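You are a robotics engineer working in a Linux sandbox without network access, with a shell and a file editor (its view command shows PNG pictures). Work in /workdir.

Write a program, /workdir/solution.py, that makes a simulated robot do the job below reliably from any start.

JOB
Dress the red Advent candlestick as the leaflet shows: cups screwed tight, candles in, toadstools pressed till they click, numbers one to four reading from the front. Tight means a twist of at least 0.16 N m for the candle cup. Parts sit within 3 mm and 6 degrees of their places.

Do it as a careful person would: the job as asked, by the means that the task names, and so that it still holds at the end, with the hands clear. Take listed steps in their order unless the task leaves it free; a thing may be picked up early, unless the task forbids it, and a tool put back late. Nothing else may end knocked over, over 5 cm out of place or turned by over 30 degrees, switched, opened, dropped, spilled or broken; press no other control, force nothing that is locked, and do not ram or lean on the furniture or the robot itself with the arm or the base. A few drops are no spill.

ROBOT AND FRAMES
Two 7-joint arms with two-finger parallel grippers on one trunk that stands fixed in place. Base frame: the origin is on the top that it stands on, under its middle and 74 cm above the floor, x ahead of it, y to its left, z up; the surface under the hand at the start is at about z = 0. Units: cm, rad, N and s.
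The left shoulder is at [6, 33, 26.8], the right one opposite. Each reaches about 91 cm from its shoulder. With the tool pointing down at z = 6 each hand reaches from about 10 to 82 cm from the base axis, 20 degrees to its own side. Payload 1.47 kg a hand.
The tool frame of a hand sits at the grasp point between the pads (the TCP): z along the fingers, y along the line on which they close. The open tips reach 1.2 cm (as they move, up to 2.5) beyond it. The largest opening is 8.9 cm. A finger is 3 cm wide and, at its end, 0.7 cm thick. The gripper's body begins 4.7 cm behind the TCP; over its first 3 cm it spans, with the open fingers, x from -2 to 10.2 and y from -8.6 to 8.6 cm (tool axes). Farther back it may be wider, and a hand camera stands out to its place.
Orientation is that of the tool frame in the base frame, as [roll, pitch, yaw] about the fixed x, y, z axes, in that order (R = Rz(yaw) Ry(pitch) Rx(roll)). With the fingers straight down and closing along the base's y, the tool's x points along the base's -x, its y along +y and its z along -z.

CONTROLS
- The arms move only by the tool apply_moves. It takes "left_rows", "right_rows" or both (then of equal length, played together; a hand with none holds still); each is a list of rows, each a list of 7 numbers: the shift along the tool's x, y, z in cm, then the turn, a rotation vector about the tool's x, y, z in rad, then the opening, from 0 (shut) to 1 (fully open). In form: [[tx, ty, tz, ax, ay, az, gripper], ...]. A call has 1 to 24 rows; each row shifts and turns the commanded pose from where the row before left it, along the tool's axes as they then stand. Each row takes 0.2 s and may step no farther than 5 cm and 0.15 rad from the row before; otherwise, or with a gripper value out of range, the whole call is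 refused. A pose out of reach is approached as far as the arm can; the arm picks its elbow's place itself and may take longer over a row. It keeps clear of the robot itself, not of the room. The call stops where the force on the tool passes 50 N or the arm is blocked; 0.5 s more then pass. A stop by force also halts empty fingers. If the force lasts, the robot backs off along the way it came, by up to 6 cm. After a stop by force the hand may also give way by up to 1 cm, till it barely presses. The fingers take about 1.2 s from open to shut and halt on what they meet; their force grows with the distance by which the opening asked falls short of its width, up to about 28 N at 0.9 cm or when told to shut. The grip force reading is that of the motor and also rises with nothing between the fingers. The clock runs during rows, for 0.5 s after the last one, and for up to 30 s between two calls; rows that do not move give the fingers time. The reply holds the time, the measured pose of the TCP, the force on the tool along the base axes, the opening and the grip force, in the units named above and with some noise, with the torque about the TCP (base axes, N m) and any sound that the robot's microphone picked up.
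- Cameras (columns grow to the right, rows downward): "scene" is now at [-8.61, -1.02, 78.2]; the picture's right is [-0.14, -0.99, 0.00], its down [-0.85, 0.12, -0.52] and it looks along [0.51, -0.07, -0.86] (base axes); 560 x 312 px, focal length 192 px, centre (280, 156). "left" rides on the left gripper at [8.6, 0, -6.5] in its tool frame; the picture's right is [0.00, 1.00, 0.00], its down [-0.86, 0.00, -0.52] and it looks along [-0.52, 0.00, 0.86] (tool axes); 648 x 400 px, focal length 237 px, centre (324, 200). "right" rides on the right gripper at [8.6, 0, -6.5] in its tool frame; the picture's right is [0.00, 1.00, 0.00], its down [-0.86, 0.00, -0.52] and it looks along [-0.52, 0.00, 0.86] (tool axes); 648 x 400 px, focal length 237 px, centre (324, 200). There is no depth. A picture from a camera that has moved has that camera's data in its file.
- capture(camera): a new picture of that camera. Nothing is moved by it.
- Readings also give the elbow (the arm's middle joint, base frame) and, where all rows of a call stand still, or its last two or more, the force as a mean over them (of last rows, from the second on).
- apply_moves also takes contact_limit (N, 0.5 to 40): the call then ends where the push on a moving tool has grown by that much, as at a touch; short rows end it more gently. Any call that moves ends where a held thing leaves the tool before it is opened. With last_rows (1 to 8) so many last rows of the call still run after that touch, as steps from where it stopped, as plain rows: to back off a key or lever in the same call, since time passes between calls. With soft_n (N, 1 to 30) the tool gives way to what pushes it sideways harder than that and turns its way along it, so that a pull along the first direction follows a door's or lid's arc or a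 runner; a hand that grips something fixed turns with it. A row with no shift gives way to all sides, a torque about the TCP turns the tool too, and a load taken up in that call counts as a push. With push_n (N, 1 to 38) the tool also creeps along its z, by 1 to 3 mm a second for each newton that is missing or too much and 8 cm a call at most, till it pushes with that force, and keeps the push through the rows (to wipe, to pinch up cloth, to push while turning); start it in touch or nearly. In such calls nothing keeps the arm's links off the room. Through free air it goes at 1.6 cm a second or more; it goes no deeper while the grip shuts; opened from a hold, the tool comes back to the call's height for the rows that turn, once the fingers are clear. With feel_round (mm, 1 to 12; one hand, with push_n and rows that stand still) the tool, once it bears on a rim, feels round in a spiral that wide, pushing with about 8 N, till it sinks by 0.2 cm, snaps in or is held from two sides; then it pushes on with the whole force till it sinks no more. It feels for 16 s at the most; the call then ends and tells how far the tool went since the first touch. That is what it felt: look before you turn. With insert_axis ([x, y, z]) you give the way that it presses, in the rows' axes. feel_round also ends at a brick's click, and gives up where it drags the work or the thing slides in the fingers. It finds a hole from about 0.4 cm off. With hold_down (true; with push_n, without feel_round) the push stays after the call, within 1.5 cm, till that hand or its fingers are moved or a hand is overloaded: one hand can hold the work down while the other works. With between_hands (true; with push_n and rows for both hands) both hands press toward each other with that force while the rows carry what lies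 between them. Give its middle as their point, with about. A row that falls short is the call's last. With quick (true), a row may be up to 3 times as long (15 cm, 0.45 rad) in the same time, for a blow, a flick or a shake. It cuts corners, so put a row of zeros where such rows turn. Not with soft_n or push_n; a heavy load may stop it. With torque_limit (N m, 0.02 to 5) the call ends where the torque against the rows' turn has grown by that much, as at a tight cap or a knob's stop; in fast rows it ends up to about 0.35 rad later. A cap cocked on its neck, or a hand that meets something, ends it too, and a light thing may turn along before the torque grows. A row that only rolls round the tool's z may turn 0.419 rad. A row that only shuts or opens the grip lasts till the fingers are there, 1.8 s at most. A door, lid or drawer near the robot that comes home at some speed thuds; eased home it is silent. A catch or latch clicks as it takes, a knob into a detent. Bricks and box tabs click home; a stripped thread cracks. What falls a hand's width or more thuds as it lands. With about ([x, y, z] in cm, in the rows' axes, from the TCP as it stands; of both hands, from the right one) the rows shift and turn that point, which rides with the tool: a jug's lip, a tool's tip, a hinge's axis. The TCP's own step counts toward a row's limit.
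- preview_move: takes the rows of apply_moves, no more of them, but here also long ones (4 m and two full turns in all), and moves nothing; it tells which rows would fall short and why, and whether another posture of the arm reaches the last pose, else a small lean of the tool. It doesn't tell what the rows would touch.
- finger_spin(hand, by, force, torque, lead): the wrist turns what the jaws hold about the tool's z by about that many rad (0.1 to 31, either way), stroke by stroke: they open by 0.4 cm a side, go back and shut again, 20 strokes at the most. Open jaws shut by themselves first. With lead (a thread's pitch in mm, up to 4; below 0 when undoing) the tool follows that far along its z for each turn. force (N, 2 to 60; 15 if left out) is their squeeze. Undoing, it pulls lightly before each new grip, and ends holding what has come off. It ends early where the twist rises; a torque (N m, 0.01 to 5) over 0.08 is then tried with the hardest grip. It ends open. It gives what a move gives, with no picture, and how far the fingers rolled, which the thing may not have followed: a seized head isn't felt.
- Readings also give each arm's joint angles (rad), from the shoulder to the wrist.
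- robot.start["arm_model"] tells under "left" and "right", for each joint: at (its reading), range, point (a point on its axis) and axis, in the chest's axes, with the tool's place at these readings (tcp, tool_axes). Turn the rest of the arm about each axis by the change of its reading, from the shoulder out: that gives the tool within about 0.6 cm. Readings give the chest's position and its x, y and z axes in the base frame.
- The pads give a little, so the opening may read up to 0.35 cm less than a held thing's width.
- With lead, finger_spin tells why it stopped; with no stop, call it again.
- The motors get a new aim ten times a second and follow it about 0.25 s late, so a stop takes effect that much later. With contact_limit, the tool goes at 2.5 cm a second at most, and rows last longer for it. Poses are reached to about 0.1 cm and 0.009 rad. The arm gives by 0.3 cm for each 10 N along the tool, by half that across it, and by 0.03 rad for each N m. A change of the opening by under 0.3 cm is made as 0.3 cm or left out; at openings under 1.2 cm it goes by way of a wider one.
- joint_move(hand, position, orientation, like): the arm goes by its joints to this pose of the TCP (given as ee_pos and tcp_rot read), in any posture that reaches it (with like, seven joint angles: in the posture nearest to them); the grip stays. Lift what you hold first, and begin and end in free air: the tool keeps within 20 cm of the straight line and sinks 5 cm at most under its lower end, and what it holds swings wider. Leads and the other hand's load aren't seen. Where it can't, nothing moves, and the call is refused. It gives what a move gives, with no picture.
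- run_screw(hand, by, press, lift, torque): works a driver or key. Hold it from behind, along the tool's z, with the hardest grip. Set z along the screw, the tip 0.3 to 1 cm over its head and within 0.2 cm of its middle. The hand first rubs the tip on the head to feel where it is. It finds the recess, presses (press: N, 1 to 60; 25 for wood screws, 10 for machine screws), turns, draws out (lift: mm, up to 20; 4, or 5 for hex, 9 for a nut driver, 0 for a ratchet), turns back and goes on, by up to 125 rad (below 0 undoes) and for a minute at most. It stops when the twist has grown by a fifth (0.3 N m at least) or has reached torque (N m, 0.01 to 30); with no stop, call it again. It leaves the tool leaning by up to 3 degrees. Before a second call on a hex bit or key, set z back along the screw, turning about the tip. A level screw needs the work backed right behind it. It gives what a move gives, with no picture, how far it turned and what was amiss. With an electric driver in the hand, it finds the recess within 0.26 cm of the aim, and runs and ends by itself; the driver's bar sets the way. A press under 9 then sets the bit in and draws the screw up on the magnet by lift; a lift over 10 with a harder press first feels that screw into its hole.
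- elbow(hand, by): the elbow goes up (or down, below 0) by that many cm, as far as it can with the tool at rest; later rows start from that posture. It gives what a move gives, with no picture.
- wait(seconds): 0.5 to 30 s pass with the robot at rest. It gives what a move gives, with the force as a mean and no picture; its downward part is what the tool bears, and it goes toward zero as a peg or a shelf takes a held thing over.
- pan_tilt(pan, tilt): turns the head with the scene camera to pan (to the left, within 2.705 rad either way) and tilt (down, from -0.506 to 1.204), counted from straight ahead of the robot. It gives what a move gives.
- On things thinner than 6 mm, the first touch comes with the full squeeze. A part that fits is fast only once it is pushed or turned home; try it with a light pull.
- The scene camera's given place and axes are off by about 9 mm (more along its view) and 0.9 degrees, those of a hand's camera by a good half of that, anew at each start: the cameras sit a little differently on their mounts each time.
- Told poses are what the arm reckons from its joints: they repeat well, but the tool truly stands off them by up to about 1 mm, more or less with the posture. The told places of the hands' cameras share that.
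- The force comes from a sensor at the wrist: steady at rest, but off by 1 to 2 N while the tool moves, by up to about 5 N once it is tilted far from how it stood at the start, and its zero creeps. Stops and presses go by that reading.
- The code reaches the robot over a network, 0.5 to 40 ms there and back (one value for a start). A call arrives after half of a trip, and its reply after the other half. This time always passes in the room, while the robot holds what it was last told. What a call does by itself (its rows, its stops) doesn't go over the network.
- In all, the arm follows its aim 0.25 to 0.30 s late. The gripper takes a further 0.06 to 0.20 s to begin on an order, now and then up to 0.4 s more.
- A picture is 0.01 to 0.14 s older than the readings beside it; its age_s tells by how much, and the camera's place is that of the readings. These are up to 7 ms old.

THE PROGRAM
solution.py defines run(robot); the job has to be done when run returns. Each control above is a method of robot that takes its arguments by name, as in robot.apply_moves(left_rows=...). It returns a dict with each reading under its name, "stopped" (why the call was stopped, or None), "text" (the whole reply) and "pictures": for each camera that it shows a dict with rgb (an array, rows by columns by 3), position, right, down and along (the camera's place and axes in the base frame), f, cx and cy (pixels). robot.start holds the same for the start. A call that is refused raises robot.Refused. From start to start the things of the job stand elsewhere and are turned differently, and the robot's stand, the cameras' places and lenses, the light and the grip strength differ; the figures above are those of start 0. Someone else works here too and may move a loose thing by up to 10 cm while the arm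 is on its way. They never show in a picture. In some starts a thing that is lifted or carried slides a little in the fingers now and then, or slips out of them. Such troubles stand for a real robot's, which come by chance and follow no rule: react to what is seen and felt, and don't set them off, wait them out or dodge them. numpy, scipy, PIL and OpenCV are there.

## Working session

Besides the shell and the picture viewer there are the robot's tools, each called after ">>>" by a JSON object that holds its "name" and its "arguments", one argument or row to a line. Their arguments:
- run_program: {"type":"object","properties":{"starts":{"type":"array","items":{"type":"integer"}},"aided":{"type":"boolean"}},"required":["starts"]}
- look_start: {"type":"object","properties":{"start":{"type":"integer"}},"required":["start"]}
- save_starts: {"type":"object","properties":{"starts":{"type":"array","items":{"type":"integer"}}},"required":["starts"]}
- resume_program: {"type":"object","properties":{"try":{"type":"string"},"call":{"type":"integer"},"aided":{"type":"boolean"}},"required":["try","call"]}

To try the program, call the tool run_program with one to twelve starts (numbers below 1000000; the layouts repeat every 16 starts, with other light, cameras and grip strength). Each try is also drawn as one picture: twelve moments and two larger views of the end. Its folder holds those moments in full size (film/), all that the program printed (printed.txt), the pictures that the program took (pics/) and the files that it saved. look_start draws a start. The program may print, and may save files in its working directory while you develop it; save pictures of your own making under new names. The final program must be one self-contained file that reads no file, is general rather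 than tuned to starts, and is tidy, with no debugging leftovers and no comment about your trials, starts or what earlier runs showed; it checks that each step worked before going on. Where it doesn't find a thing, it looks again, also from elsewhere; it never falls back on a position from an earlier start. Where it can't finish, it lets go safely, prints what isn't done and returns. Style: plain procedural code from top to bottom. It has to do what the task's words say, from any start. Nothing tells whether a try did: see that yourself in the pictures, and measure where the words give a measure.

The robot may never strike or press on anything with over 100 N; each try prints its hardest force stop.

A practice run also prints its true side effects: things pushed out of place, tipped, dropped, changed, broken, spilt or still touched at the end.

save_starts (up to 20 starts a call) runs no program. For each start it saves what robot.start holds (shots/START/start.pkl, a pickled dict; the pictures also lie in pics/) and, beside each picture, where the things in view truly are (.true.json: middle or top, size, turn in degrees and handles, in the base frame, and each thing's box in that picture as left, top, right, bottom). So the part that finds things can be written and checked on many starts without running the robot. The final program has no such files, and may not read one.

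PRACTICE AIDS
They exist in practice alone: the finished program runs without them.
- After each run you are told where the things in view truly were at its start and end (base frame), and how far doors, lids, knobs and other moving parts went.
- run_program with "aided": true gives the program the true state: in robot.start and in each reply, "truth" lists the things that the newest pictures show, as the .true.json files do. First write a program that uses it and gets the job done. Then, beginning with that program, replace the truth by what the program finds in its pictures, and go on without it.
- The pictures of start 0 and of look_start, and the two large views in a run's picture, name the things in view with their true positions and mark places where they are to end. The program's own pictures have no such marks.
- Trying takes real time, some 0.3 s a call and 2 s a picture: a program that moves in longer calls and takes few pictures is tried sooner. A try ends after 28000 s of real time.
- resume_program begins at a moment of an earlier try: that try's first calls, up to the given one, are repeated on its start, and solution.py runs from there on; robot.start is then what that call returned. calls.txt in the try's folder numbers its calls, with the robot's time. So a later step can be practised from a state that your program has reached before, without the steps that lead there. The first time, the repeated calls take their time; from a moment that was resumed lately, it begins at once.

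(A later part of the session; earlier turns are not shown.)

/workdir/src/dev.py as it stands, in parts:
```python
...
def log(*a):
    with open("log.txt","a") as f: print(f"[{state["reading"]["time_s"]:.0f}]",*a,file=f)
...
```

```bash
cd /workdir; for s in 4 5 6 7 8 9 10 11 12 13 14 15; do echo == $s $(tail -1 runs/009_start$s/log.txt); grep -E '!!|gone|lost|CHANGED' runs/009_start$s/log.txt | grep -vE 'board|leaflet' | cut -c1-260 | head -7; python3 - <<EOF
import re
L=open('runs/009_start$s/log.txt').read().split('\n')
g=None
for l in L:
    m=re.search(r'(grip|over|back) \[([^\]]*)\] (\d+)',l)
    if 'heading' in l: name=l
    if m:
        v=[float(x) for x in m.group(2).split()]+[int(m.group(3))]
        if m.group(1)=='grip': g=v
        elif max(abs(a-b) for a,b in zip(v[:3],g))>0.2 or abs(v[3]-g[3])>1: print(name[:24],m.group(1),g,v); g=v
EOF
done
```

```text
== 4 [327] wall 481.79200410842896 9271.164638996124
[35]   !! left hand out of reach, approached as far as the arm can: row 1 (row 1: the arm would meet the robot's body; short by 0.4 cm and 0.0 rad)
[39]    lost: {'name': 'candle cup', 'centre': [24.7, 28.9, 2.8], 'size': [4.0, 4.0, 3.8], 'yaw': 6.0, 'tilt': 0, 'foot_top_z': [0.9, 4.7]}
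[39]    lost: {'name': 'candle cup', 'centre': [23.2, 35.8, 2.8], 'size': [4.0, 4.0, 3.8], 'yaw': -90.0, 'tilt': 0, 'foot_top_z': [0.9, 4.7]}
[39]    lost: {'name': 'candle cup', 'centre': [30.7, 27.2, 2.8], 'size': [4.0, 4.0, 3.8], 'yaw': -90.0, 'tilt': 0, 'foot_top_z': [0.9, 4.7]}
[39]    lost: {'name': 'candle cup', 'centre': [30.7, 35.7, 2.8], 'size': [4.0, 4.0, 3.8], 'yaw': -90.0, 'tilt': 0, 'foot_top_z': [0.9, 4.7]}
[44]   !! left left hand out of reach, approached as far as the arm can: row 10 (row 10: the arm would meet the robot's body; short by 2.3 cm and 0.017 rad) [23.2 35.8  9.7] [24.13 33.71  9.66] [-0.311, -1.084, 0.408, 3.164, 0.419, 1.058, -0.079] [-15.91, 23.8
[50]   !! left hand out of reach, approached as far as the arm can: row 1 (row 1: the arm would meet the robot's body; short by 1.0 cm and 0.0 rad)
[26] candle cup [24.7, 2 over [0.03, 0.1, 5.5, 0] [-10.87, -28.69, 7.85, 0]
[41] candle cup [23.2, 3 over [-0.45, -2.28, 6.87, 0] [5.05, -28.89, 7.91, 0]
== 5 [354] wall 487.57296085357666 9244.287356853485
[29] candle cup [24.3, 2 over [-0.02, 0.06, 2.6, 0] [0.0, 0.03, 2.91, 1]
[49] candle cup [24.7, 3 back [0.13, -0.01, 2.6, 0] [0.1, -0.03, 3.4, 0]
[107] advent candle [39. over [0.04, -0.03, 4.3, 0] [-0.04, 0.03, 4.6, 0]
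== 6 [324] wall 432.9118723869324 9245.629230737686
[86]   CHANGED/new candle cup [23.8, 34.0, 2.8] 121.0 0 was [24.7, 36.9, 2.8]
== 7 [345] wall 447.49751114845276 9258.491912841797
== 8 [351] wall 449.95904207229614 9245.425948143005
[170] advent candle [46. back [0.09, -0.07, 4.32, 0] [0.04, -0.07, 4.61, 0]
[305] number three sign  over [-0.0, 0.12, 2.76, 0] [0.06, -0.0, 4.41, 1]
== 9 [337] wall 513.5009593963623 9272.055274009705
[47]   CHANGED/new wooden toadstool [36.5, -30.7, 2.4] 179.0 92 was [38.4, -30.8, 2.4]
== 10 [341] wall 463.6743395328522 9245.29753780365
== 11 [332] wall 482.17287278175354 9273.504167795181
[27] candle cup [24.5, 2 back [-0.0, 0.14, 2.69, 0] [-0.03, 0.1, 3.08, 1]
== 12 [330] wall 428.1106026172638 9257.0122859478
[129]   CHANGED/new wooden toadstool [42.6, -28.0, 2.4] 166.0 92 was [43.0, -28.1, 2.4]
== 13 [334] wall 464.53042125701904 9273.170593500137
[314] number four sign [ back [0.08, -0.02, 2.76, 0] [0.04, -0.03, 3.02, 1]
== 14 [323] wall 434.52060866355896 9258.919096946716
[56]   !! left stopped in row 7 (left hand): the held thing left the tool; the commanded pose is now the measured one [30.24 -6.22 10.6 ] [25.79 19.28 12.41] [1.435, -1.0, -0.874, 2.894, -0.778, 1.176, 1.229] [6.9, 56.2, 45.39]
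[57]    lost: {'name': 'candle cup', 'centre': [21.8, 23.1, 2.8], 'size': [4.0, 4.0, 3.8], 'yaw': -69.0, 'tilt': 0, 'foot_top_z': [0.9, 4.7]}
[57]    lost: {'name': 'candle cup', 'centre': [24.3, 28.5, 2.8], 'size': [4.0, 4.0, 3.8], 'yaw': -91.0, 'tilt': 0, 'foot_top_z': [0.9, 4.7]}
[57]    lost: {'name': 'candle cup', 'centre': [33.0, 22.9, 2.8], 'size': [4.0, 4.0, 3.8], 'yaw': 13.0, 'tilt': 0, 'foot_top_z': [0.9, 4.7]}
[57]    lost: {'name': 'candle cup', 'centre': [31.1, 32.0, 2.8], 'size': [4.0, 4.0, 3.8], 'yaw': -90.0, 'tilt': 0, 'foot_top_z': [0.9, 4.7]}
[63]   CHANGED/new candle cup [24.3, 28.5, 2.8] -91.0 0 was [23.6, 31.9, 2.8]
[86]   CHANGED/new candle cup [34.7, 37.2, 2.8] -87.0 0 was [31.1, 32.0, 2.8]
[47] candle cup [23.6, 3 over [0.02, 0.0, 2.56, 0] [-3.98, -3.75, 9.63, 0]
[232] number one sign [3 over [0.03, 0.01, 2.77, 0] [0.01, -0.05, 3.16, 0]
== 15 [353] wall 473.61954736709595 9258.168792247772
```

```bash
cd /workdir; head -16 runs/009_start4/log.txt | grep -v lost | cut -c1-420; for s in 5 7 9 12 13 14 15; do grep 'cup.*heading' runs/009_start$s/log.txt | head -2 | tr '\n' ' '; echo; done
python3 - <<'EOF'
import pickle,glob,cv2,numpy as np
ims=[]
for f in sorted(glob.glob('runs/00[89]_start*/*_lying.pkl')):
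    d=pickle.load(open(f,'rb')); im=d['pic']['rgb'][::-1,::-1,::-1][115:285,224:424]
    im=cv2.resize((255*(im/255)**0.7).astype(np.uint8),None,fx=1.8,fy=1.8,interpolation=cv2.INTER_CUBIC)
    cv2.putText(im,f.split('/')[1],(5,18),0,0.5,(0,255,255),1); ims.append(im)
while len(ims)%5: ims.append(0*ims[0])
cv2.imwrite('v/a.png',np.vstack([np.hstack(ims[i:i+5]) for i in range(0,len(ims),5)]))
EOF
```

```text
[26] candle cup [24.7, 28.9, 2.8] heading 180.0 score 1.18
[34]   grip [0.03 0.1  5.5 ] 0 0.0 19.1
[35]   !! left hand out of reach, approached as far as the arm can: row 1 (row 1: the arm would meet the robot's body; short by 0.4 cm and 0.0 rad)
[39]   over [-10.87 -28.69   7.85] 0 0.0 19.5 [-1.822, -0.284, 2.571, 2.108, 0.213, 0.801, 0.618] [11.88, 21.59, 53.71]
[41] candle cup [23.2, 35.8, 2.8] heading -165.0 score 1.19
[44]   !! left left hand out of reach, approached as far as the arm can: row 10 (row 10: the arm would meet the robot's body; short by 2.3 cm and 0.017 rad) [23.2 35.8  9.7] [24.13 33.71  9.66] [-0.311, -1.084, 0.408, 3.164, 0.419, 1.058, -0.079] [-15.91, 23.8, 44.8]
[49]   grip [-0.45 -2.28  6.87] 0 0.0 22.7
[50]   !! left hand out of reach, approached as far as the arm can: row 1 (row 1: the arm would meet the robot's body; short by 1.0 cm and 0.0 rad)
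[54]   over [  5.05 -28.89   7.91] 0 0.0 22.9 [-0.915, -0.424, 1.787, 2.279, 0.564, 0.852, 0.754] [2.12, 19.5, 53.0]
[29] candle cup [24.3, 29.6, 2.8] heading 165.0 score 1.19 [49] candle cup [24.7, 38.1, 2.8] heading -165.0 score 1.2 
[26] candle cup [24.4, 31.1, 2.8] heading 180.0 score 1.19 [44] candle cup [24.6, 39.6, 2.8] heading -165.0 score 1.19 
[26] candle cup [23.3, 29.1, 2.8] heading 165.0 score 1.2 [46] candle cup [22.4, 37.5, 2.8] heading -165.0 score 1.2 
[29] candle cup [23.4, 34.5, 2.8] heading 180.0 score 1.19 [48] candle cup [23.2, 42.0, 2.8] heading -150.0 score 1.2 
[30] candle cup [23.1, 34.6, 2.8] heading 180.0 score 1.19 [49] candle cup [22.8, 43.1, 2.8] heading -150.0 score 1.2 
[28] candle cup [21.8, 23.0, 2.8] heading 150.0 score 1.2 [47] candle cup [23.6, 31.9, 2.8] heading 180.0 score 1.19 
[28] candle cup [23.7, 28.4, 2.8] heading 165.0 score 1.2 [47] candle cup [24.8, 38.8, 2.8] heading -165.0 score 1.2 
```

View /workdir/v/a.png

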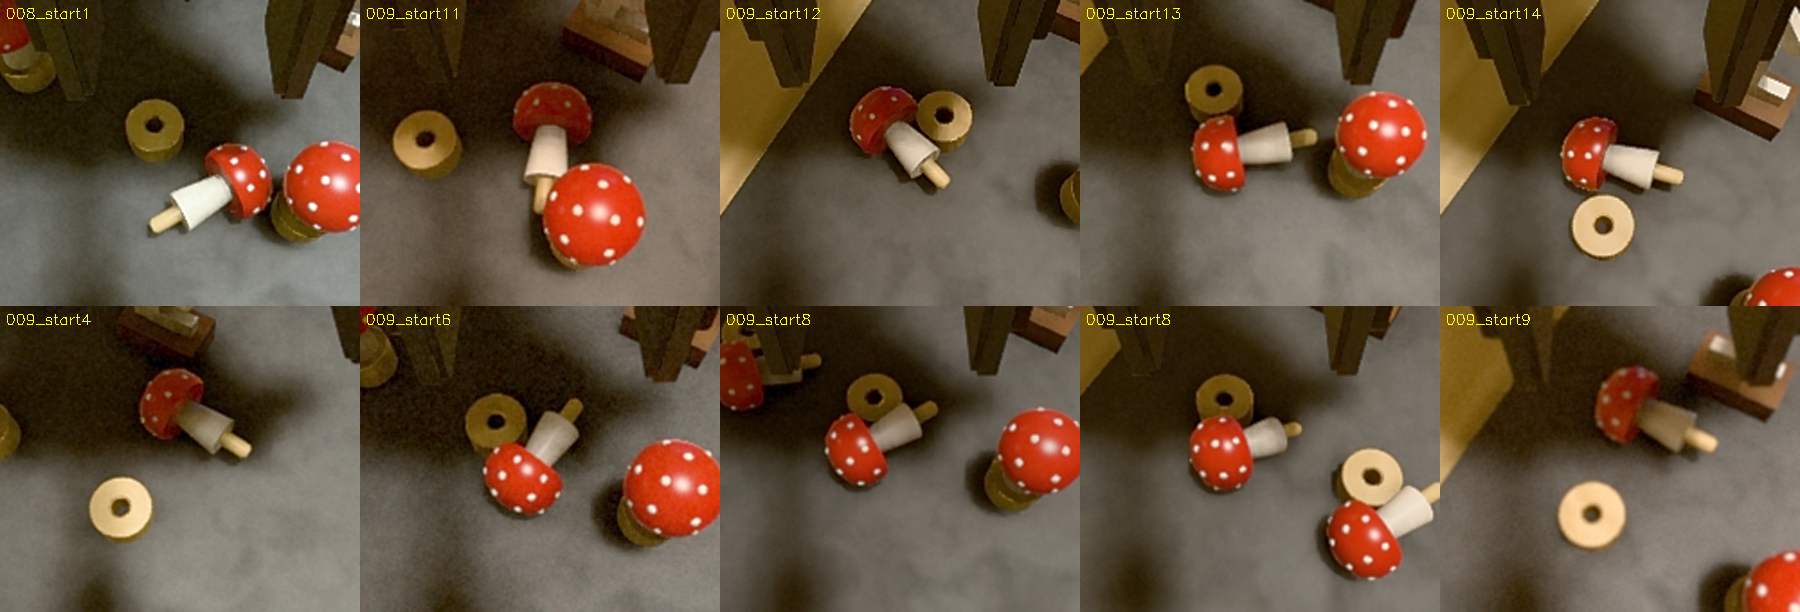

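```bash
cd /workdir && ls && ls src runs && cat src/a_head.py src/b_move.py
```

```text
cal0.pkl
crop.py
lib.py
main.py
mont.py
pics
runs
shots
solution.py
src
start0
t_ba.py
t_rect.py
v
runs:
002_start1
003_start0
004_start0
005_start0
006_start0
007_start0
008_start1
008_start2
008_start3
009_start10
009_start11
009_start12
009_start13
009_start14
009_start15
009_start4
009_start5
009_start6
009_start7
009_start8
009_start9

src:
a_head.py
b_move.py
dev.py
probe.py
"""Dresses the Advent candlestick in the leaflet's order: cups, toadstools, numbers, candles.

Lengths are in cm, poses are 4 x 4 matrices in the base frame. A part's frame has its origin
in the middle of its lower end and z up its axis. The trough's frame lies in the middle of
its top, with x to the right and y to the back, as seen from its front.
"""
import cv2
import numpy as np
from scipy.ndimage import gaussian_filter1d
from scipy.optimize import least_squares
from scipy.spatial.transform import Rotation

SIDE = {"left": 1, "right": -1}
FULL_OPENING = 8.88
BOARD_TOP = 0.94
TROUGH_HEIGHT = 3.16
UP = np.array([0.0, 0.0, 1.0])
FINGERS_DOWN = np.diag([-1.0, 1.0, -1.0, 1.0])

state = {}


# ---------------------------------------------------------------- poses

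def frame(place=(0, 0, 0), turn=(0, 0, 0)):
    """The pose with this place and this rotation vector."""
    pose = np.eye(4)
    pose[:3, :3] = Rotation.from_rotvec(np.array(turn, float)).as_matrix()
    pose[:3, 3] = place
    return pose


def inverse(pose):
    return np.linalg.inv(pose)


def carry(pose, points):
    return np.asarray(points, float) @ pose[:3, :3].T + pose[:3, 3]


def shifted(pose, by):
    return frame(by) @ pose


def raised(pose, by):
    return shifted(pose, by * UP)


def turn_of(pose):
    return Rotation.from_matrix(pose[:3, :3]).as_rotvec()


def unit(v):
    return v / (np.linalg.norm(v, axis=-1, keepdims=True) + 1e-12)


def tilt_of(pose):
    return np.arccos(np.clip(pose[2, 2], -1, 1))


def tool_pose(place, heading, lean=0.0, roll=0.0):
    """Fingers down, the camera looking along heading; lean swings the fingers away from the camera."""
    pose = frame(place)
    pose[:3, :3] = Rotation.from_euler("ZXY", [heading, roll, -lean]).as_matrix()
    return pose @ FINGERS_DOWN


def tool_angles(pose):
    heading, roll, lean = Rotation.from_matrix((pose @ FINGERS_DOWN)[:3, :3]).as_euler("ZXY")
    return np.array([heading, -lean, roll])


# ---------------------------------------------------------------- moving the arms

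def order(name, **arguments):
    reply = getattr(state["robot"], name)(**arguments)
    if "left_ee_pos" in reply:
        state["reading"] = reply
    return reply


def reading(hand, name):
    return state["reading"][hand + "_" + name]


def tool(hand):
    pose = frame(reading(hand, "ee_pos"))
    pose[:3, :3] = Rotation.from_euler("xyz", reading(hand, "tcp_rot")).as_matrix()
    return pose


def azimuth(hand, pose):
    """Direction from the shoulder to the wrist."""
    wrist = carry(pose, [0, 0, -20])
    return np.arctan2(wrist[1] - 33 * SIDE[hand], wrist[0] - 6)


def wrist_angle(hand, pose):
    """About where the last joint stands with the tool in this pose and the elbow up."""
    return (SIDE[hand] * (tool_angles(pose)[0] - azimuth(hand, pose))) % (2 * np.pi) - np.pi


def unwound(hand, pose, joint):
    """The tool's angles, with the heading counted through as the last joint sees it."""
    angles = tool_angles(pose)
    middle = azimuth(hand, pose) + SIDE[hand] * (np.pi + joint)
    angles[0] += 2 * np.pi * np.round((middle - angles[0]) / (2 * np.pi))
    return angles


def rows_through(start, poses, opening):
    rows = []
    for pose in poses:
        step = inverse(start) @ pose
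        rows.append([*step[:3, 3].tolist(), *turn_of(step).tolist(), float(opening / FULL_OPENING)])
        start = pose
    return rows


def line(start, end, step=4.5):
    turn = turn_of(inverse(start) @ end)
    way = end[:3, 3] - start[:3, 3]
    count = int(max(1, np.ceil(np.linalg.norm(way) / step), np.ceil(np.linalg.norm(turn) / 0.14)))
    return [shifted(start, way * k / count) @ frame(turn=turn * k / count) for k in range(1, count + 1)]


def sweep(hand, start, end):
    """Poses from start to end that turn the way the wrist can go."""
    first = unwound(hand, start, reading(hand, "joint angles")[6])
    turn = unwound(hand, end, wrist_angle(hand, end)) - first
    way = end[:3, 3] - start[:3, 3]
    count = int(max(1, np.ceil(np.linalg.norm(way) / 4.5), np.ceil(np.linalg.norm(turn) / 0.135)))
    return [tool_pose(start[:3, 3] + way * k / count, *(first + turn * k / count)) for k in range(1, count + 1)]


def follow(hand, poses, opening=None, **options):
    """Leads the tool through the poses. Returns the reply of the last call made."""
    if opening is not None:
        state["opening"][hand] = opening
    for first in range(0, len(poses), 24):
        part = poses[first:first + 24]
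        rows = rows_through(state["aim"][hand], part, state["opening"][hand])
        reply = order("apply_moves", **{hand + "_rows": rows}, **options)
        off = tool(hand)[:3, 3] - part[-1][:3, 3]
        twist = turn_of(inverse(part[-1]) @ tool(hand))
        if reply["stopped"] or options or np.linalg.norm(off) > 0.4 or np.linalg.norm(twist) > 0.04:
            state["aim"][hand] = tool(hand)
        else:
            state["aim"][hand] = shifted(part[-1], 0.4 * off) @ frame(turn=0.4 * twist)
        if reply["stopped"]:
            break
    return reply


def move(hand, pose, step=4.5, opening=None, **options):
    return follow(hand, line(state["aim"][hand], pose, step), opening, **options)


def set_fingers(hand, opening):
    state["opening"][hand] = opening
    return order("apply_moves", **{hand + "_rows": [[0, 0, 0, 0, 0, 0, float(opening / FULL_OPENING)]]})


def arrived(hand, pose, within=0.4):
    miss = inverse(pose) @ tool(hand)
    return np.linalg.norm(miss[:3, 3]) < within and np.linalg.norm(turn_of(miss)) < 0.04


def settle_at(hand, pose):
    """Corrects the tool's place until it stands over the pose to about half a millimetre."""
    for _ in range(4):
        reply = follow(hand, line(state["aim"][hand], pose) + [pose])
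        off = tool(hand)[:3, 3] - pose[:3, 3]
        if reply["stopped"] or np.linalg.norm(off[:2]) < 0.06 and arrived(hand, pose):
            break
    return reply


# ---------------------------------------------------------------- keeping clear

def fingertip(opening):
    """How far the tips stand beyond the TCP."""
    return np.sqrt(5.5 ** 2 - (opening / 2 - 0.9) ** 2) - 3.0


def hand_boxes(opening):
    """The hand as boxes in the tool frame: lower and upper corner of each."""
    tip, gap = fingertip(opening), opening / 2
    boxes = [[[-2.2, -5.2, -8], [2.2, 5.2, -4.7]], [[-3.8, -5.2, -15], [3.8, 5.2, -8]],
             [[-5, -5, -27], [5, 5, -15]], [[3.8, -1.7, -10], [10.2, 1.7, -4.7]]]
    for near, far, top, end in ((0, 0.7, -1, 0), (0, 1.3, -4, -1), (0, 2.2, -5.2, -4), (0.5, 4.3, -8, -5.2)):
        for a, b in ((gap + near, gap + far), (-gap - far, -gap - near)):
            boxes.append([[-1.5, a, tip + top], [1.5, b, tip + end]])
    return np.array(boxes)


def hand_points(opening):
    points = []
    for low, high in hand_boxes(opening):
        axes = [np.linspace(a, b, int(np.ceil((b - a) / (1.6 if high[2] > -6 else 3))) + 1) for a, b in zip(low, high)]
        points.append(np.stack(np.meshgrid(*axes), -1).reshape(-1, 3))
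    return np.concatenate(points)


def clearance(points, posts):
    """Least distance of the points from upright posts, given as rows of x, y, radius and top."""
    points = points[points[:, 2] < posts[:, 3].max() + 4]
    if not len(points):
        return 4.0
    aside = np.linalg.norm(points[:, None, :2] - posts[None, :, :2], axis=2) - posts[:, 2]
    return min(4.0, np.maximum(aside, points[:, 2:] - posts[:, 3]).min())


def route(hand, goal, body, posts):
    """Up, across and down to the goal, as low as lets the body (tool frame) pass over the posts."""
    start = state["aim"][hand]
    ends = sorted([start[2, 3], goal[2, 3]])
    for height in np.arange(ends[0], 45, 1.5):
        over_start, over_goal = (raised(p, max(0, height - p[2, 3])) for p in (start, goal))
        across = sweep(hand, over_start, over_goal)
        if all(clearance(carry(p, body), posts) > 1.5 for p in across[:-1]) and height > ends[0] - 1:
            if len(across) == 1 or clearance(carry(over_start, body), posts) > 1.5 < clearance(carry(over_goal, body), posts):
                break
    poses = []
    if height > start[2, 3] + 0.01:
        poses += line(start, over_start, 3) + [over_start]
    poses += across
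    if height > goal[2, 3] + 0.01:
        poses += [over_goal] + line(over_goal, goal, 3)
    return poses
```

```bash
cd /workdir && cat src/dev.py src/probe.py && cat lib.py t_ba.py && nproc && free -g
```

```text
import time, pickle
np.set_printoptions(precision=2, suppress=True, linewidth=200)
def begin(robot):
    state.update(robot=robot, reading=robot.start, shots=0, t0=time.time())
    state["aim"]={h:tool(h) for h in SIDE}; state["opening"]={h:min(FULL_OPENING,reading(h,"opening")) for h in SIDE}
def log(*a):
    with open("log.txt","a") as f: print(f"[{state["reading"]["time_s"]:.0f}]",*a,file=f)
def extra(d):
    return ' / '.join(l for l in d['text'].split('\n') if not l.startswith(('chest','head pan','left_','right_','time_s')) and 'joints allow' not in l)
def snap(h,name):
    if h!='scene': order('wait',seconds=0.5)
    d=order('capture',camera=h); p=d['pictures'][h]; state['shots']+=1
    pickle.dump({'pic':p,'hand':h,'tool':tool(h) if h!='scene' else None,'opening':reading(h,'opening') if h!='scene' else None,'truth':d.get('truth')},open(f'{state["shots"]:03d}_{name}.pkl','wb'))
    return d
def true_pose(t):
    P=frame(t['centre'],[0,0,np.radians(t['yaw'])]); return P@frame([0,0,-t['size'][2]/2])
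def posts_of(things,skip=None):
    out=[[35,0,200,BOARD_TOP]]
    for t in things:
        if t is skip or 'board' in t['name'] or 'leaflet' in t['name']: continue
        if 'trough' in t['name']:
            P=true_pose(t); out+=[[*carry(P,[u,v,0])[:2],3,5.2] for u in np.linspace(-14.5,14.5,11) for v in (-2.5,2.5)]
        else: out.append([*t['centre'][:2],t['size'][0]/2+(1 if t['tilt']>20 else 0),t['foot_top_z'][1]])
    return np.array(out)
def view(target,dist,heading,lean):
    P=tool_pose([0,0,0],heading,lean); cam=np.array(target,float)-dist*P[:3,:3]@np.array([-0.517,0,0.856])
    return shifted(P,cam-P[:3,:3]@np.array([8.6,0,-6.5]))
def go(h,goal,things,opening=None,load=None,skip=None):
    body=hand_points(state['opening'][h])
    if load: body=np.r_[body,[[x,y,load] for x in (-2,2) for y in (-2,2)]]
    d=follow(h,route(h,goal,body,posts_of(things,skip)),opening)
    if d['stopped'] or extra(d) or not arrived(h,goal): log('  !!',h,extra(d),goal[:3,3],tool(h)[:3,3],reading(h,'joint angles'),reading(h,'elbow'))
    if not load: update(things,d)
    return d
def update(things,d):
    for t in d['truth']:
        c=[u for u in things if u['name']==t['name']]
        dist=[np.linalg.norm(np.subtract(u['centre'],t['centre'])) for u in c]
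        key=(t['name'],*np.round(t['centre']))
        if (not c or min(dist)>0.35) and key not in state.setdefault('seen',set()): state['seen'].add(key); log('  CHANGED/new',t['name'],t['centre'],t['yaw'],t['tilt'],'was',c[int(np.argmin(dist))]['centre'] if c else None)
def run(robot):
    begin(robot); things=list(robot.start['truth'])
    home={h:tool_pose([26,50*s,27],s*np.pi*0.75) for h,s in SIDE.items()}
    for h in SIDE: go(h,home[h],things)
    order('pan_tilt',pan=0,tilt=1.1)
    things=[t for t in snap('scene','scene')['truth']]
    for t in robot.start['truth']:
        if not any(np.allclose(t['centre'],u['centre'],atol=.3) for u in things): things.append(t)
    T=true_pose([t for t in things if 'trough' in t['name']][0]); T[2,3]=4.1
    for h,s in SIDE.items():
        az=azimuth(h,T@FINGERS_DOWN)
        for i,(rel,lean) in enumerate([(70,-15),(160,0),(250,-15)]):
            go(h,view(T[:3,3],23,az+s*np.radians(rel),np.radians(lean)),things); snap(h,f'cal_{h}')
        kinds=[('cup',5.4,4.8),('advent',11.2,4.4)] if h=='left' else [('toadstool',6.3,4.8),('sign',7.0,2.6)]
        for kind,z,w in kinds:
            parts=[t for t in things if kind in t['name']]
            c=np.mean([t['centre'] for t in parts],0)
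            go(h,view(c,30,s*np.radians(120),np.radians(-25)),things); snap(h,f'survey_{kind}')
            if kind=='sign': go(h,view(c,22,np.radians(-180),np.radians(5)),things); snap(h,f'survey_{kind}')
            for k,t in enumerate(parts):
                if t['tilt']>20:
                    go(h,view(t['centre'],17,s*np.radians(150),np.radians(-10)),things); snap(h,'lying'); continue
                heads=np.radians(t['yaw']+np.array([0,180])) if kind=='sign' else np.radians(np.arange(0,360,15))
                cand=[tool_pose([*t['centre'][:2],z],a) for a in heads]
                sc=[min(1.2,clearance(carry(p,hand_points(w)),posts_of(things,t)))-0.1*abs(wrist_angle(h,p))-10*(abs(wrist_angle(h,p))>2.7) for p in cand]
                G=cand[int(np.argmax(sc))]
                log(t['name'],t['centre'],'heading',np.degrees(tool_angles(G)[0]).round(),'score',round(max(sc),2))
                go(h,raised(G,t['foot_top_z'][1]-z+5),things,w); d=snap(h,f'hover_{kind}'); update(things,d)
                if not any(u['name']==t['name'] and np.allclose(u['centre'],t['centre'],atol=.35) for u in d['truth']): log('  gone'); continue
                d=move(h,G,2); update(things,d); set_fingers(h,0); d=snap(h,f'grip_{kind}')
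                def inhand(d):
                    c=[(carry(inverse(tool(h)),u['centre']),u) for u in d['truth'] if u['name']==t['name']]
                    if not c: return 'unseen'
                    p,u=min(c,key=lambda a:np.linalg.norm(a[0])); return p,u['tilt'],reading(h,'opening'),reading(h,'grip_force')
                log('  grip',*inhand(d)); d=move(h,raised(G,2.5),1)
                if extra(d): log('  !!',extra(d))
                u,v=[(k-1.5)*8.4,2] if h=='left' else ([(k-1)*8.4,-1.2] if kind!='sign' else [(k-1.5)*8.4,-3])
                O=tool_pose(carry(T,[u,v,z-0.9+(4.5 if kind=='advent' else 2)]),tool_angles(G)[0])
                if abs(wrist_angle(h,O))>2.5: O=tool_pose(O[:3,3],s*np.pi)
                d=go(h,O,things,load=z-0.9,skip=t); d=snap(h,f'over_{kind}'); r=inhand(d); log('  over',*r, reading(h,'joint angles'),reading(h,'elbow'))
                if reading(h,'opening')<0.3:
                    for u in snap('scene','lost')['truth']:
                        if u['name']==t['name']: log('   lost:',u)
                    set_fingers(h,w); continue
                d=go(h,raised(G,2.5),things,load=z-0.9,skip=t); log('  back',*inhand(d))
                d=move(h,raised(G,0.1),1,contact_limit=5); set_fingers(h,w); move(h,raised(G,t['foot_top_z'][1]-z+4))
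        go(h,home[h],things)
    log('wall',time.time()-state['t0'],state['t0']%10000)
import numpy as np, cv2, time, pickle
from scipy.spatial.transform import Rotation as Rot
np.set_printoptions(precision=3, suppress=True, linewidth=200)
S={}
def init(robot):
    S['r']=robot; S['last']=robot.start; S['grip']={h:min(1,robot.start[h+'_opening']/8.88) for h in ('left','right')}
def pose(h):
    d=S['last']; return np.array(d[h+'_ee_pos'],float), Rot.from_euler('xyz',d[h+'_tcp_rot']).as_matrix()
def down(yaw,pitch=0):
    """yaw: heading (deg) in which the camera looks; pitch>0 leans the fingers forward"""
    return Rot.from_euler('z',yaw,degrees=True).as_matrix()@Rot.from_euler('y',-pitch,degrees=True).as_matrix()@np.diag([-1.,1,-1])
def call(name,**k):
    t=time.time(); t0=S['last']['time_s']; d=getattr(S['r'],name)(**k)
    w=S.setdefault('w',{}).setdefault(name,[0,0,0]); w[0]+=1; w[1]+=time.time()-t; w[2]+=d.get('time_s',t0)-t0
    if 'left_ee_pos' in d: S['last']=d
    return d
def rows_to(p0,R0,p,R,g,step=4.5,turn=0.14):
    rv=Rot.from_matrix(R0.T@R).as_rotvec()
    n=int(max(1,np.ceil(np.linalg.norm(p-p0)/step),np.ceil(np.linalg.norm(rv)/turn)))
    rows=[];Rc=R0
    for i in range(n):
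        rows.append([*map(float,Rc.T@(p-p0)/n),*map(float,rv/n),float(g)])
        Rc=Rc@Rot.from_rotvec(rv/n).as_matrix()
    return rows
def go(h,p,R=None,g=None,step=4.5,**k):
    p0,R0=pose(h)
    if R is None: R=R0
    if g is None: g=S['grip'][h]
    S['grip'][h]=g
    rows=rows_to(p0,R0,np.array(p,float),R,g,step)
    for i in range(0,len(rows),24):
        d=call('apply_moves',**{h+'_rows':rows[i:i+24]},**k)
        if d['stopped']: print('STOPPED',d['stopped']); break
    return d
def grip(h,g):
    S['grip'][h]=g
    return call('apply_moves',**{h+'_rows':[[0,0,0,0,0,0,g]]})
def shot(h,name):
    d=call('capture',camera=h); p=d['pictures'][h]
    cv2.imwrite(name+'.png',p['rgb'][:,:,::-1])
    pickle.dump({'pic':p,'pose':pose(h) if h!='scene' else None,'truth':d.get('truth')},open(name+'.pkl','wb'))
    return p
def look(h,target,dist,yaw,pitch,g=None):
    R=down(yaw,pitch); cam=np.array(target,float)-dist*R@np.array([-0.517,0,0.856])
    return go(h,cam-R@np.array([8.6,0,-6.5]),R,g)
def yawof(h):
    """continuous heading (deg) of the hand, unwrapped by the wrist joint"""
    p,R=pose(h); y=np.degrees(np.arctan2(R[1,1],R[0,1]))-90
    s=1 if h=='left' else -1
    az=np.degrees(np.arctan2(p[1]-s*33,p[0]-6)); est=az+s*(180+np.degrees(S['last'][h+'_joint angles'][6]))
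    return y+360*np.round((est-y)/360)
def go2(h,p,yaw,pitch=0,g=None,step=4.5,**k):
    p0,R0=pose(h); y0=yawof(h); p=np.array(p,float)
    t0=np.degrees(np.arctan2(R0[2,0]*-1,-R0[2,2]))
    if g is None: g=S['grip'][h]
    S['grip'][h]=g
    n=int(max(1,np.ceil(np.linalg.norm(p-p0)/step),np.ceil((np.hypot(yaw-y0,pitch-t0)+1)/7.5)))
    rows=[];Rc=R0
    for i in range(1,n+1):
        R=down(y0+(yaw-y0)*i/n,t0+(pitch-t0)*i/n)
        rows.append([*map(float,Rc.T@(p-p0)/n),*map(float,Rot.from_matrix(Rc.T@R).as_rotvec()),float(g)]); Rc=R
    for i in range(0,len(rows),24):
        d=call('apply_moves',**{h+'_rows':rows[i:i+24]},**k)
        if d['stopped']: print('STOPPED',d['stopped']); break
    p1,R1=pose(h)
    if S.get('v'): print(h,'to',p,yaw,pitch,'err',p1-p,Rot.from_matrix(R.T@R1).as_rotvec(),'q',d[h+'_joint angles'],'elbow',d[h+'_elbow'])
    return d
def look2(h,target,dist,yaw,pitch,g=None):
    R=down(yaw,pitch); cam=np.array(target,float)-dist*R@np.array([-0.517,0,0.856])
    return go2(h,cam-R@np.array([8.6,0,-6.5]),yaw,pitch,g)
def brief(d,h):
    skip=('chest','head pan','left_','right_')
    print('  t',d['time_s'],d[h+'_ee_pos'],d[h+'_tcp_rot'],'F',d[h+'_contact_force'],'M',d[h+'_moment'],'open',d[h+'_opening'],'gf',d[h+'_grip_force'],'|',' / '.join(l for l in d['text'].split('\n') if not l.startswith(skip+('time_s',)) and 'joints allow' not in l))
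def still(h,n=2,**k): return call('apply_moves',**{h+'_rows':[[0,0,0,0,0,0,S['grip'][h]]]*n},**k)
def snap(h,name):
    call('wait',seconds=0.5); return shot(h,name)
def fine(h,p,R,n=3):
    for i in range(n):
        p1,R1=pose(h); e=p1-p; r=Rot.from_matrix(R.T@R1).as_rotvec()
        pass
        if np.linalg.norm(e[:2])<0.05 and np.linalg.norm(r)<0.009: break
        call('apply_moves',**{h+'_rows':rows_to(p1,R1,np.array(p,float),R,S['grip'][h])+[[0,0,0,0,0,0,S['grip'][h]]]*2})
def tr(u,v,z=0,c=(33.49,-7.96,4.1),yaw=135):
    a=np.radians(yaw); return np.array([c[0]+u*np.cos(a)-v*np.sin(a),c[1]+u*np.sin(a)+v*np.cos(a),c[2]+z])
def truth(name):
    for t in S['r'].capture(camera='scene')['truth']:
        if name in t['name']: print('    T',t['name'],t['centre'],t['yaw'],t['tilt'],t['foot_top_z'])
import pickle,cv2,numpy as np,glob
from scipy.optimize import least_squares
from scipy.spatial.transform import Rotation as Rot
from scipy.ndimage import map_coordinates,gaussian_filter1d
np.set_printoptions(precision=3,suppress=True,linewidth=200)
def T(p,R):
    M=np.eye(4);M[:3,:3]=R;M[:3,3]=p;return M
def ex(v): return T(v[:3],Rot.from_rotvec(v[3:6]).as_matrix())
views=[]
for f in sorted(glob.glob('runs/004_start0/cal_*.pkl')+glob.glob('runs/003_start0/trough*.pkl')):
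    d=pickle.load(open(f,'rb')); p=d['pic']; C=T(p['position'],np.stack([p['right'],p['down'],p['along']],1))
    print(f,(np.linalg.inv(T(*d['pose']))@C)[:3].ravel())
    views.append((0 if 'left' in f else 1,C,p))
def model(m):
    L,W,sp,sy,sr,hy,hr,fy,fl,fw=m; P=[];N=[];K=[]
    def rect(c,a,b,s,k,na,nb):
        for t in np.linspace(-1,1,na+2)[1:-1]:
            for e in (-1,1): P.append([c[0]+t*a,c[1]+e*b]);N.append([0,e*s]);K.append(k)
        for t in np.linspace(-1,1,nb+2)[1:-1]:
            for e in (-1,1): P.append([c[0]+e*a,c[1]+t*b]);N.append([e*s,0]);K.append(k)
    def circ(c,r,k,n):
        for a in np.arange(n)*2*np.pi/n: P.append([c[0]+r*np.cos(a),c[1]+r*np.sin(a)]);N.append([-np.cos(a),-np.sin(a)]);K.append(k)
    rect([0,0],L,W,1,0,60,16)
    for i in (-1.5,-.5,.5,1.5): rect([i*sp,fy],fl,fw,-1,1,6,2); circ([i*sp,sy],sr,2,16)
    for i in (-1,0,1): circ([i*sp,hy],hr,3,14)
    P=np.array(P);N=np.array(N); return np.c_[P,0*P[:,0]],np.c_[N,0*P[:,0]],np.array(K)
def proj(C,p,P,k=(1,0,0,0)):
    d=(P-C[:3,3])@C[:3,:3]; u=d[:,:2]/d[:,2:]; u=u*(1+k[1]*(u**2).sum(1,keepdims=True))
    return u*p['f']*k[0]+[p['cx']-.5+k[2],p['cy']-.5+k[3]]
def hits(p,q,n,reach):
    s=np.arange(-reach-2,reach+2.01,.25); g=q[:,None]+s[None,:,None]*n[:,None]
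    rgb=p['rgb'].astype(float); R,G=[map_coordinates(rgb[...,c],[g[...,1],g[...,0]],order=1,cval=np.nan) for c in (0,1)]
    f=(G-R)/((G+R).mean(1,keepdims=True)+10); d=-gaussian_filter1d(f,3,axis=1,order=1)[:,8:-8]*4
    d=np.nan_to_num(d); i=np.clip(d.argmax(1),1,d.shape[1]-2); r=np.arange(len(i))
    a,b,c=d[r,i-1],d[r,i],d[r,i+1]; off=s[8:-8][i]+.25*np.clip((a-c)/(2*(a-2*b+c)-1e-9),-1,1)
    moss=((G-R)/(G+R+10))[r,i]
    return q+off[:,None]*n,(b>0.02)&(b>=a)&(b>=c)&(moss>-0.05)
x=np.r_[33.5,-8,4,0,0,np.radians(135),np.zeros(12),16.3,4.3,8.4,2,1.2,-1.2,.8,-3,1.6,.62,1,0,0,0]
import sys
for name,free in (('rigid',np.r_[0:18]),('model',np.r_[0:28]),('lens',np.r_[0:32])):
  for reach in (9,6,3,2,2) if name=='rigid' else (2,2):
    W=ex(x[:6]); P,N,K=model(x[18:28]); obs=[]
    for h,C,p in views:
        C2=C@ex(x[6+6*h:12+6*h]); Pw=P@W[:3,:3].T+W[:3,3]; Nw=N@W[:3,:3].T
        q=proj(C2,p,Pw,x[28:]); t=proj(C2,p,Pw+.01*np.cross(W[:3,2],Nw),x[28:])-q; n=np.c_[t[:,1],-t[:,0]]; n/=np.linalg.norm(n,axis=1,keepdims=True)
        n*=np.sign(((proj(C2,p,Pw+.01*Nw,x[28:])-q)*n).sum(1))[:,None]
        e,ok=hits(p,q,n,reach); obs.append((e[ok],n[ok],ok))
    def res(v,sep=False):
        y=x.copy();y[free]=v; W=ex(y[:6]); Pw=model(y[18:28])[0]@W[:3,:3].T+W[:3,3]
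        r=[((proj(C@ex(y[6+6*h:12+6*h]),p,Pw[ok],y[28:])-e)*n).sum(1) for (h,C,p),(e,n,ok) in zip(views,obs)]
        return r if sep else np.concatenate(r)
    x[free]=least_squares(res,x[free],loss='cauchy',f_scale=max(.5,reach/4)).x
  print(name,x[:6],'\n L',x[6:12],'R',x[12:18],'\n',x[18:28],x[28:]); print([ (len(r),round(1.48*np.median(abs(r)),2)) for r in res(x[free],True)])
  if name=='model':
    pickle.dump(x,open('cal0.pkl','wb'))
    for (h,C,p),(e,n,ok) in zip(views,obs):
        f=lambda v:((proj(C@ex(x[6+6*h:12+6*h]),p,(P@(W@ex(v))[:3,:3].T+(W@ex(v))[:3,3])[ok])-e)*n).sum(1)
        v=least_squares(f,np.zeros(6),loss='cauchy',f_scale=.5); print(h,v.x,round(1.48*np.median(abs(v.fun)),2))
2
               total        used        free      shared  buff/cache   available
Mem:               3           0           3           0           0           3
Swap:              0           0           0
```

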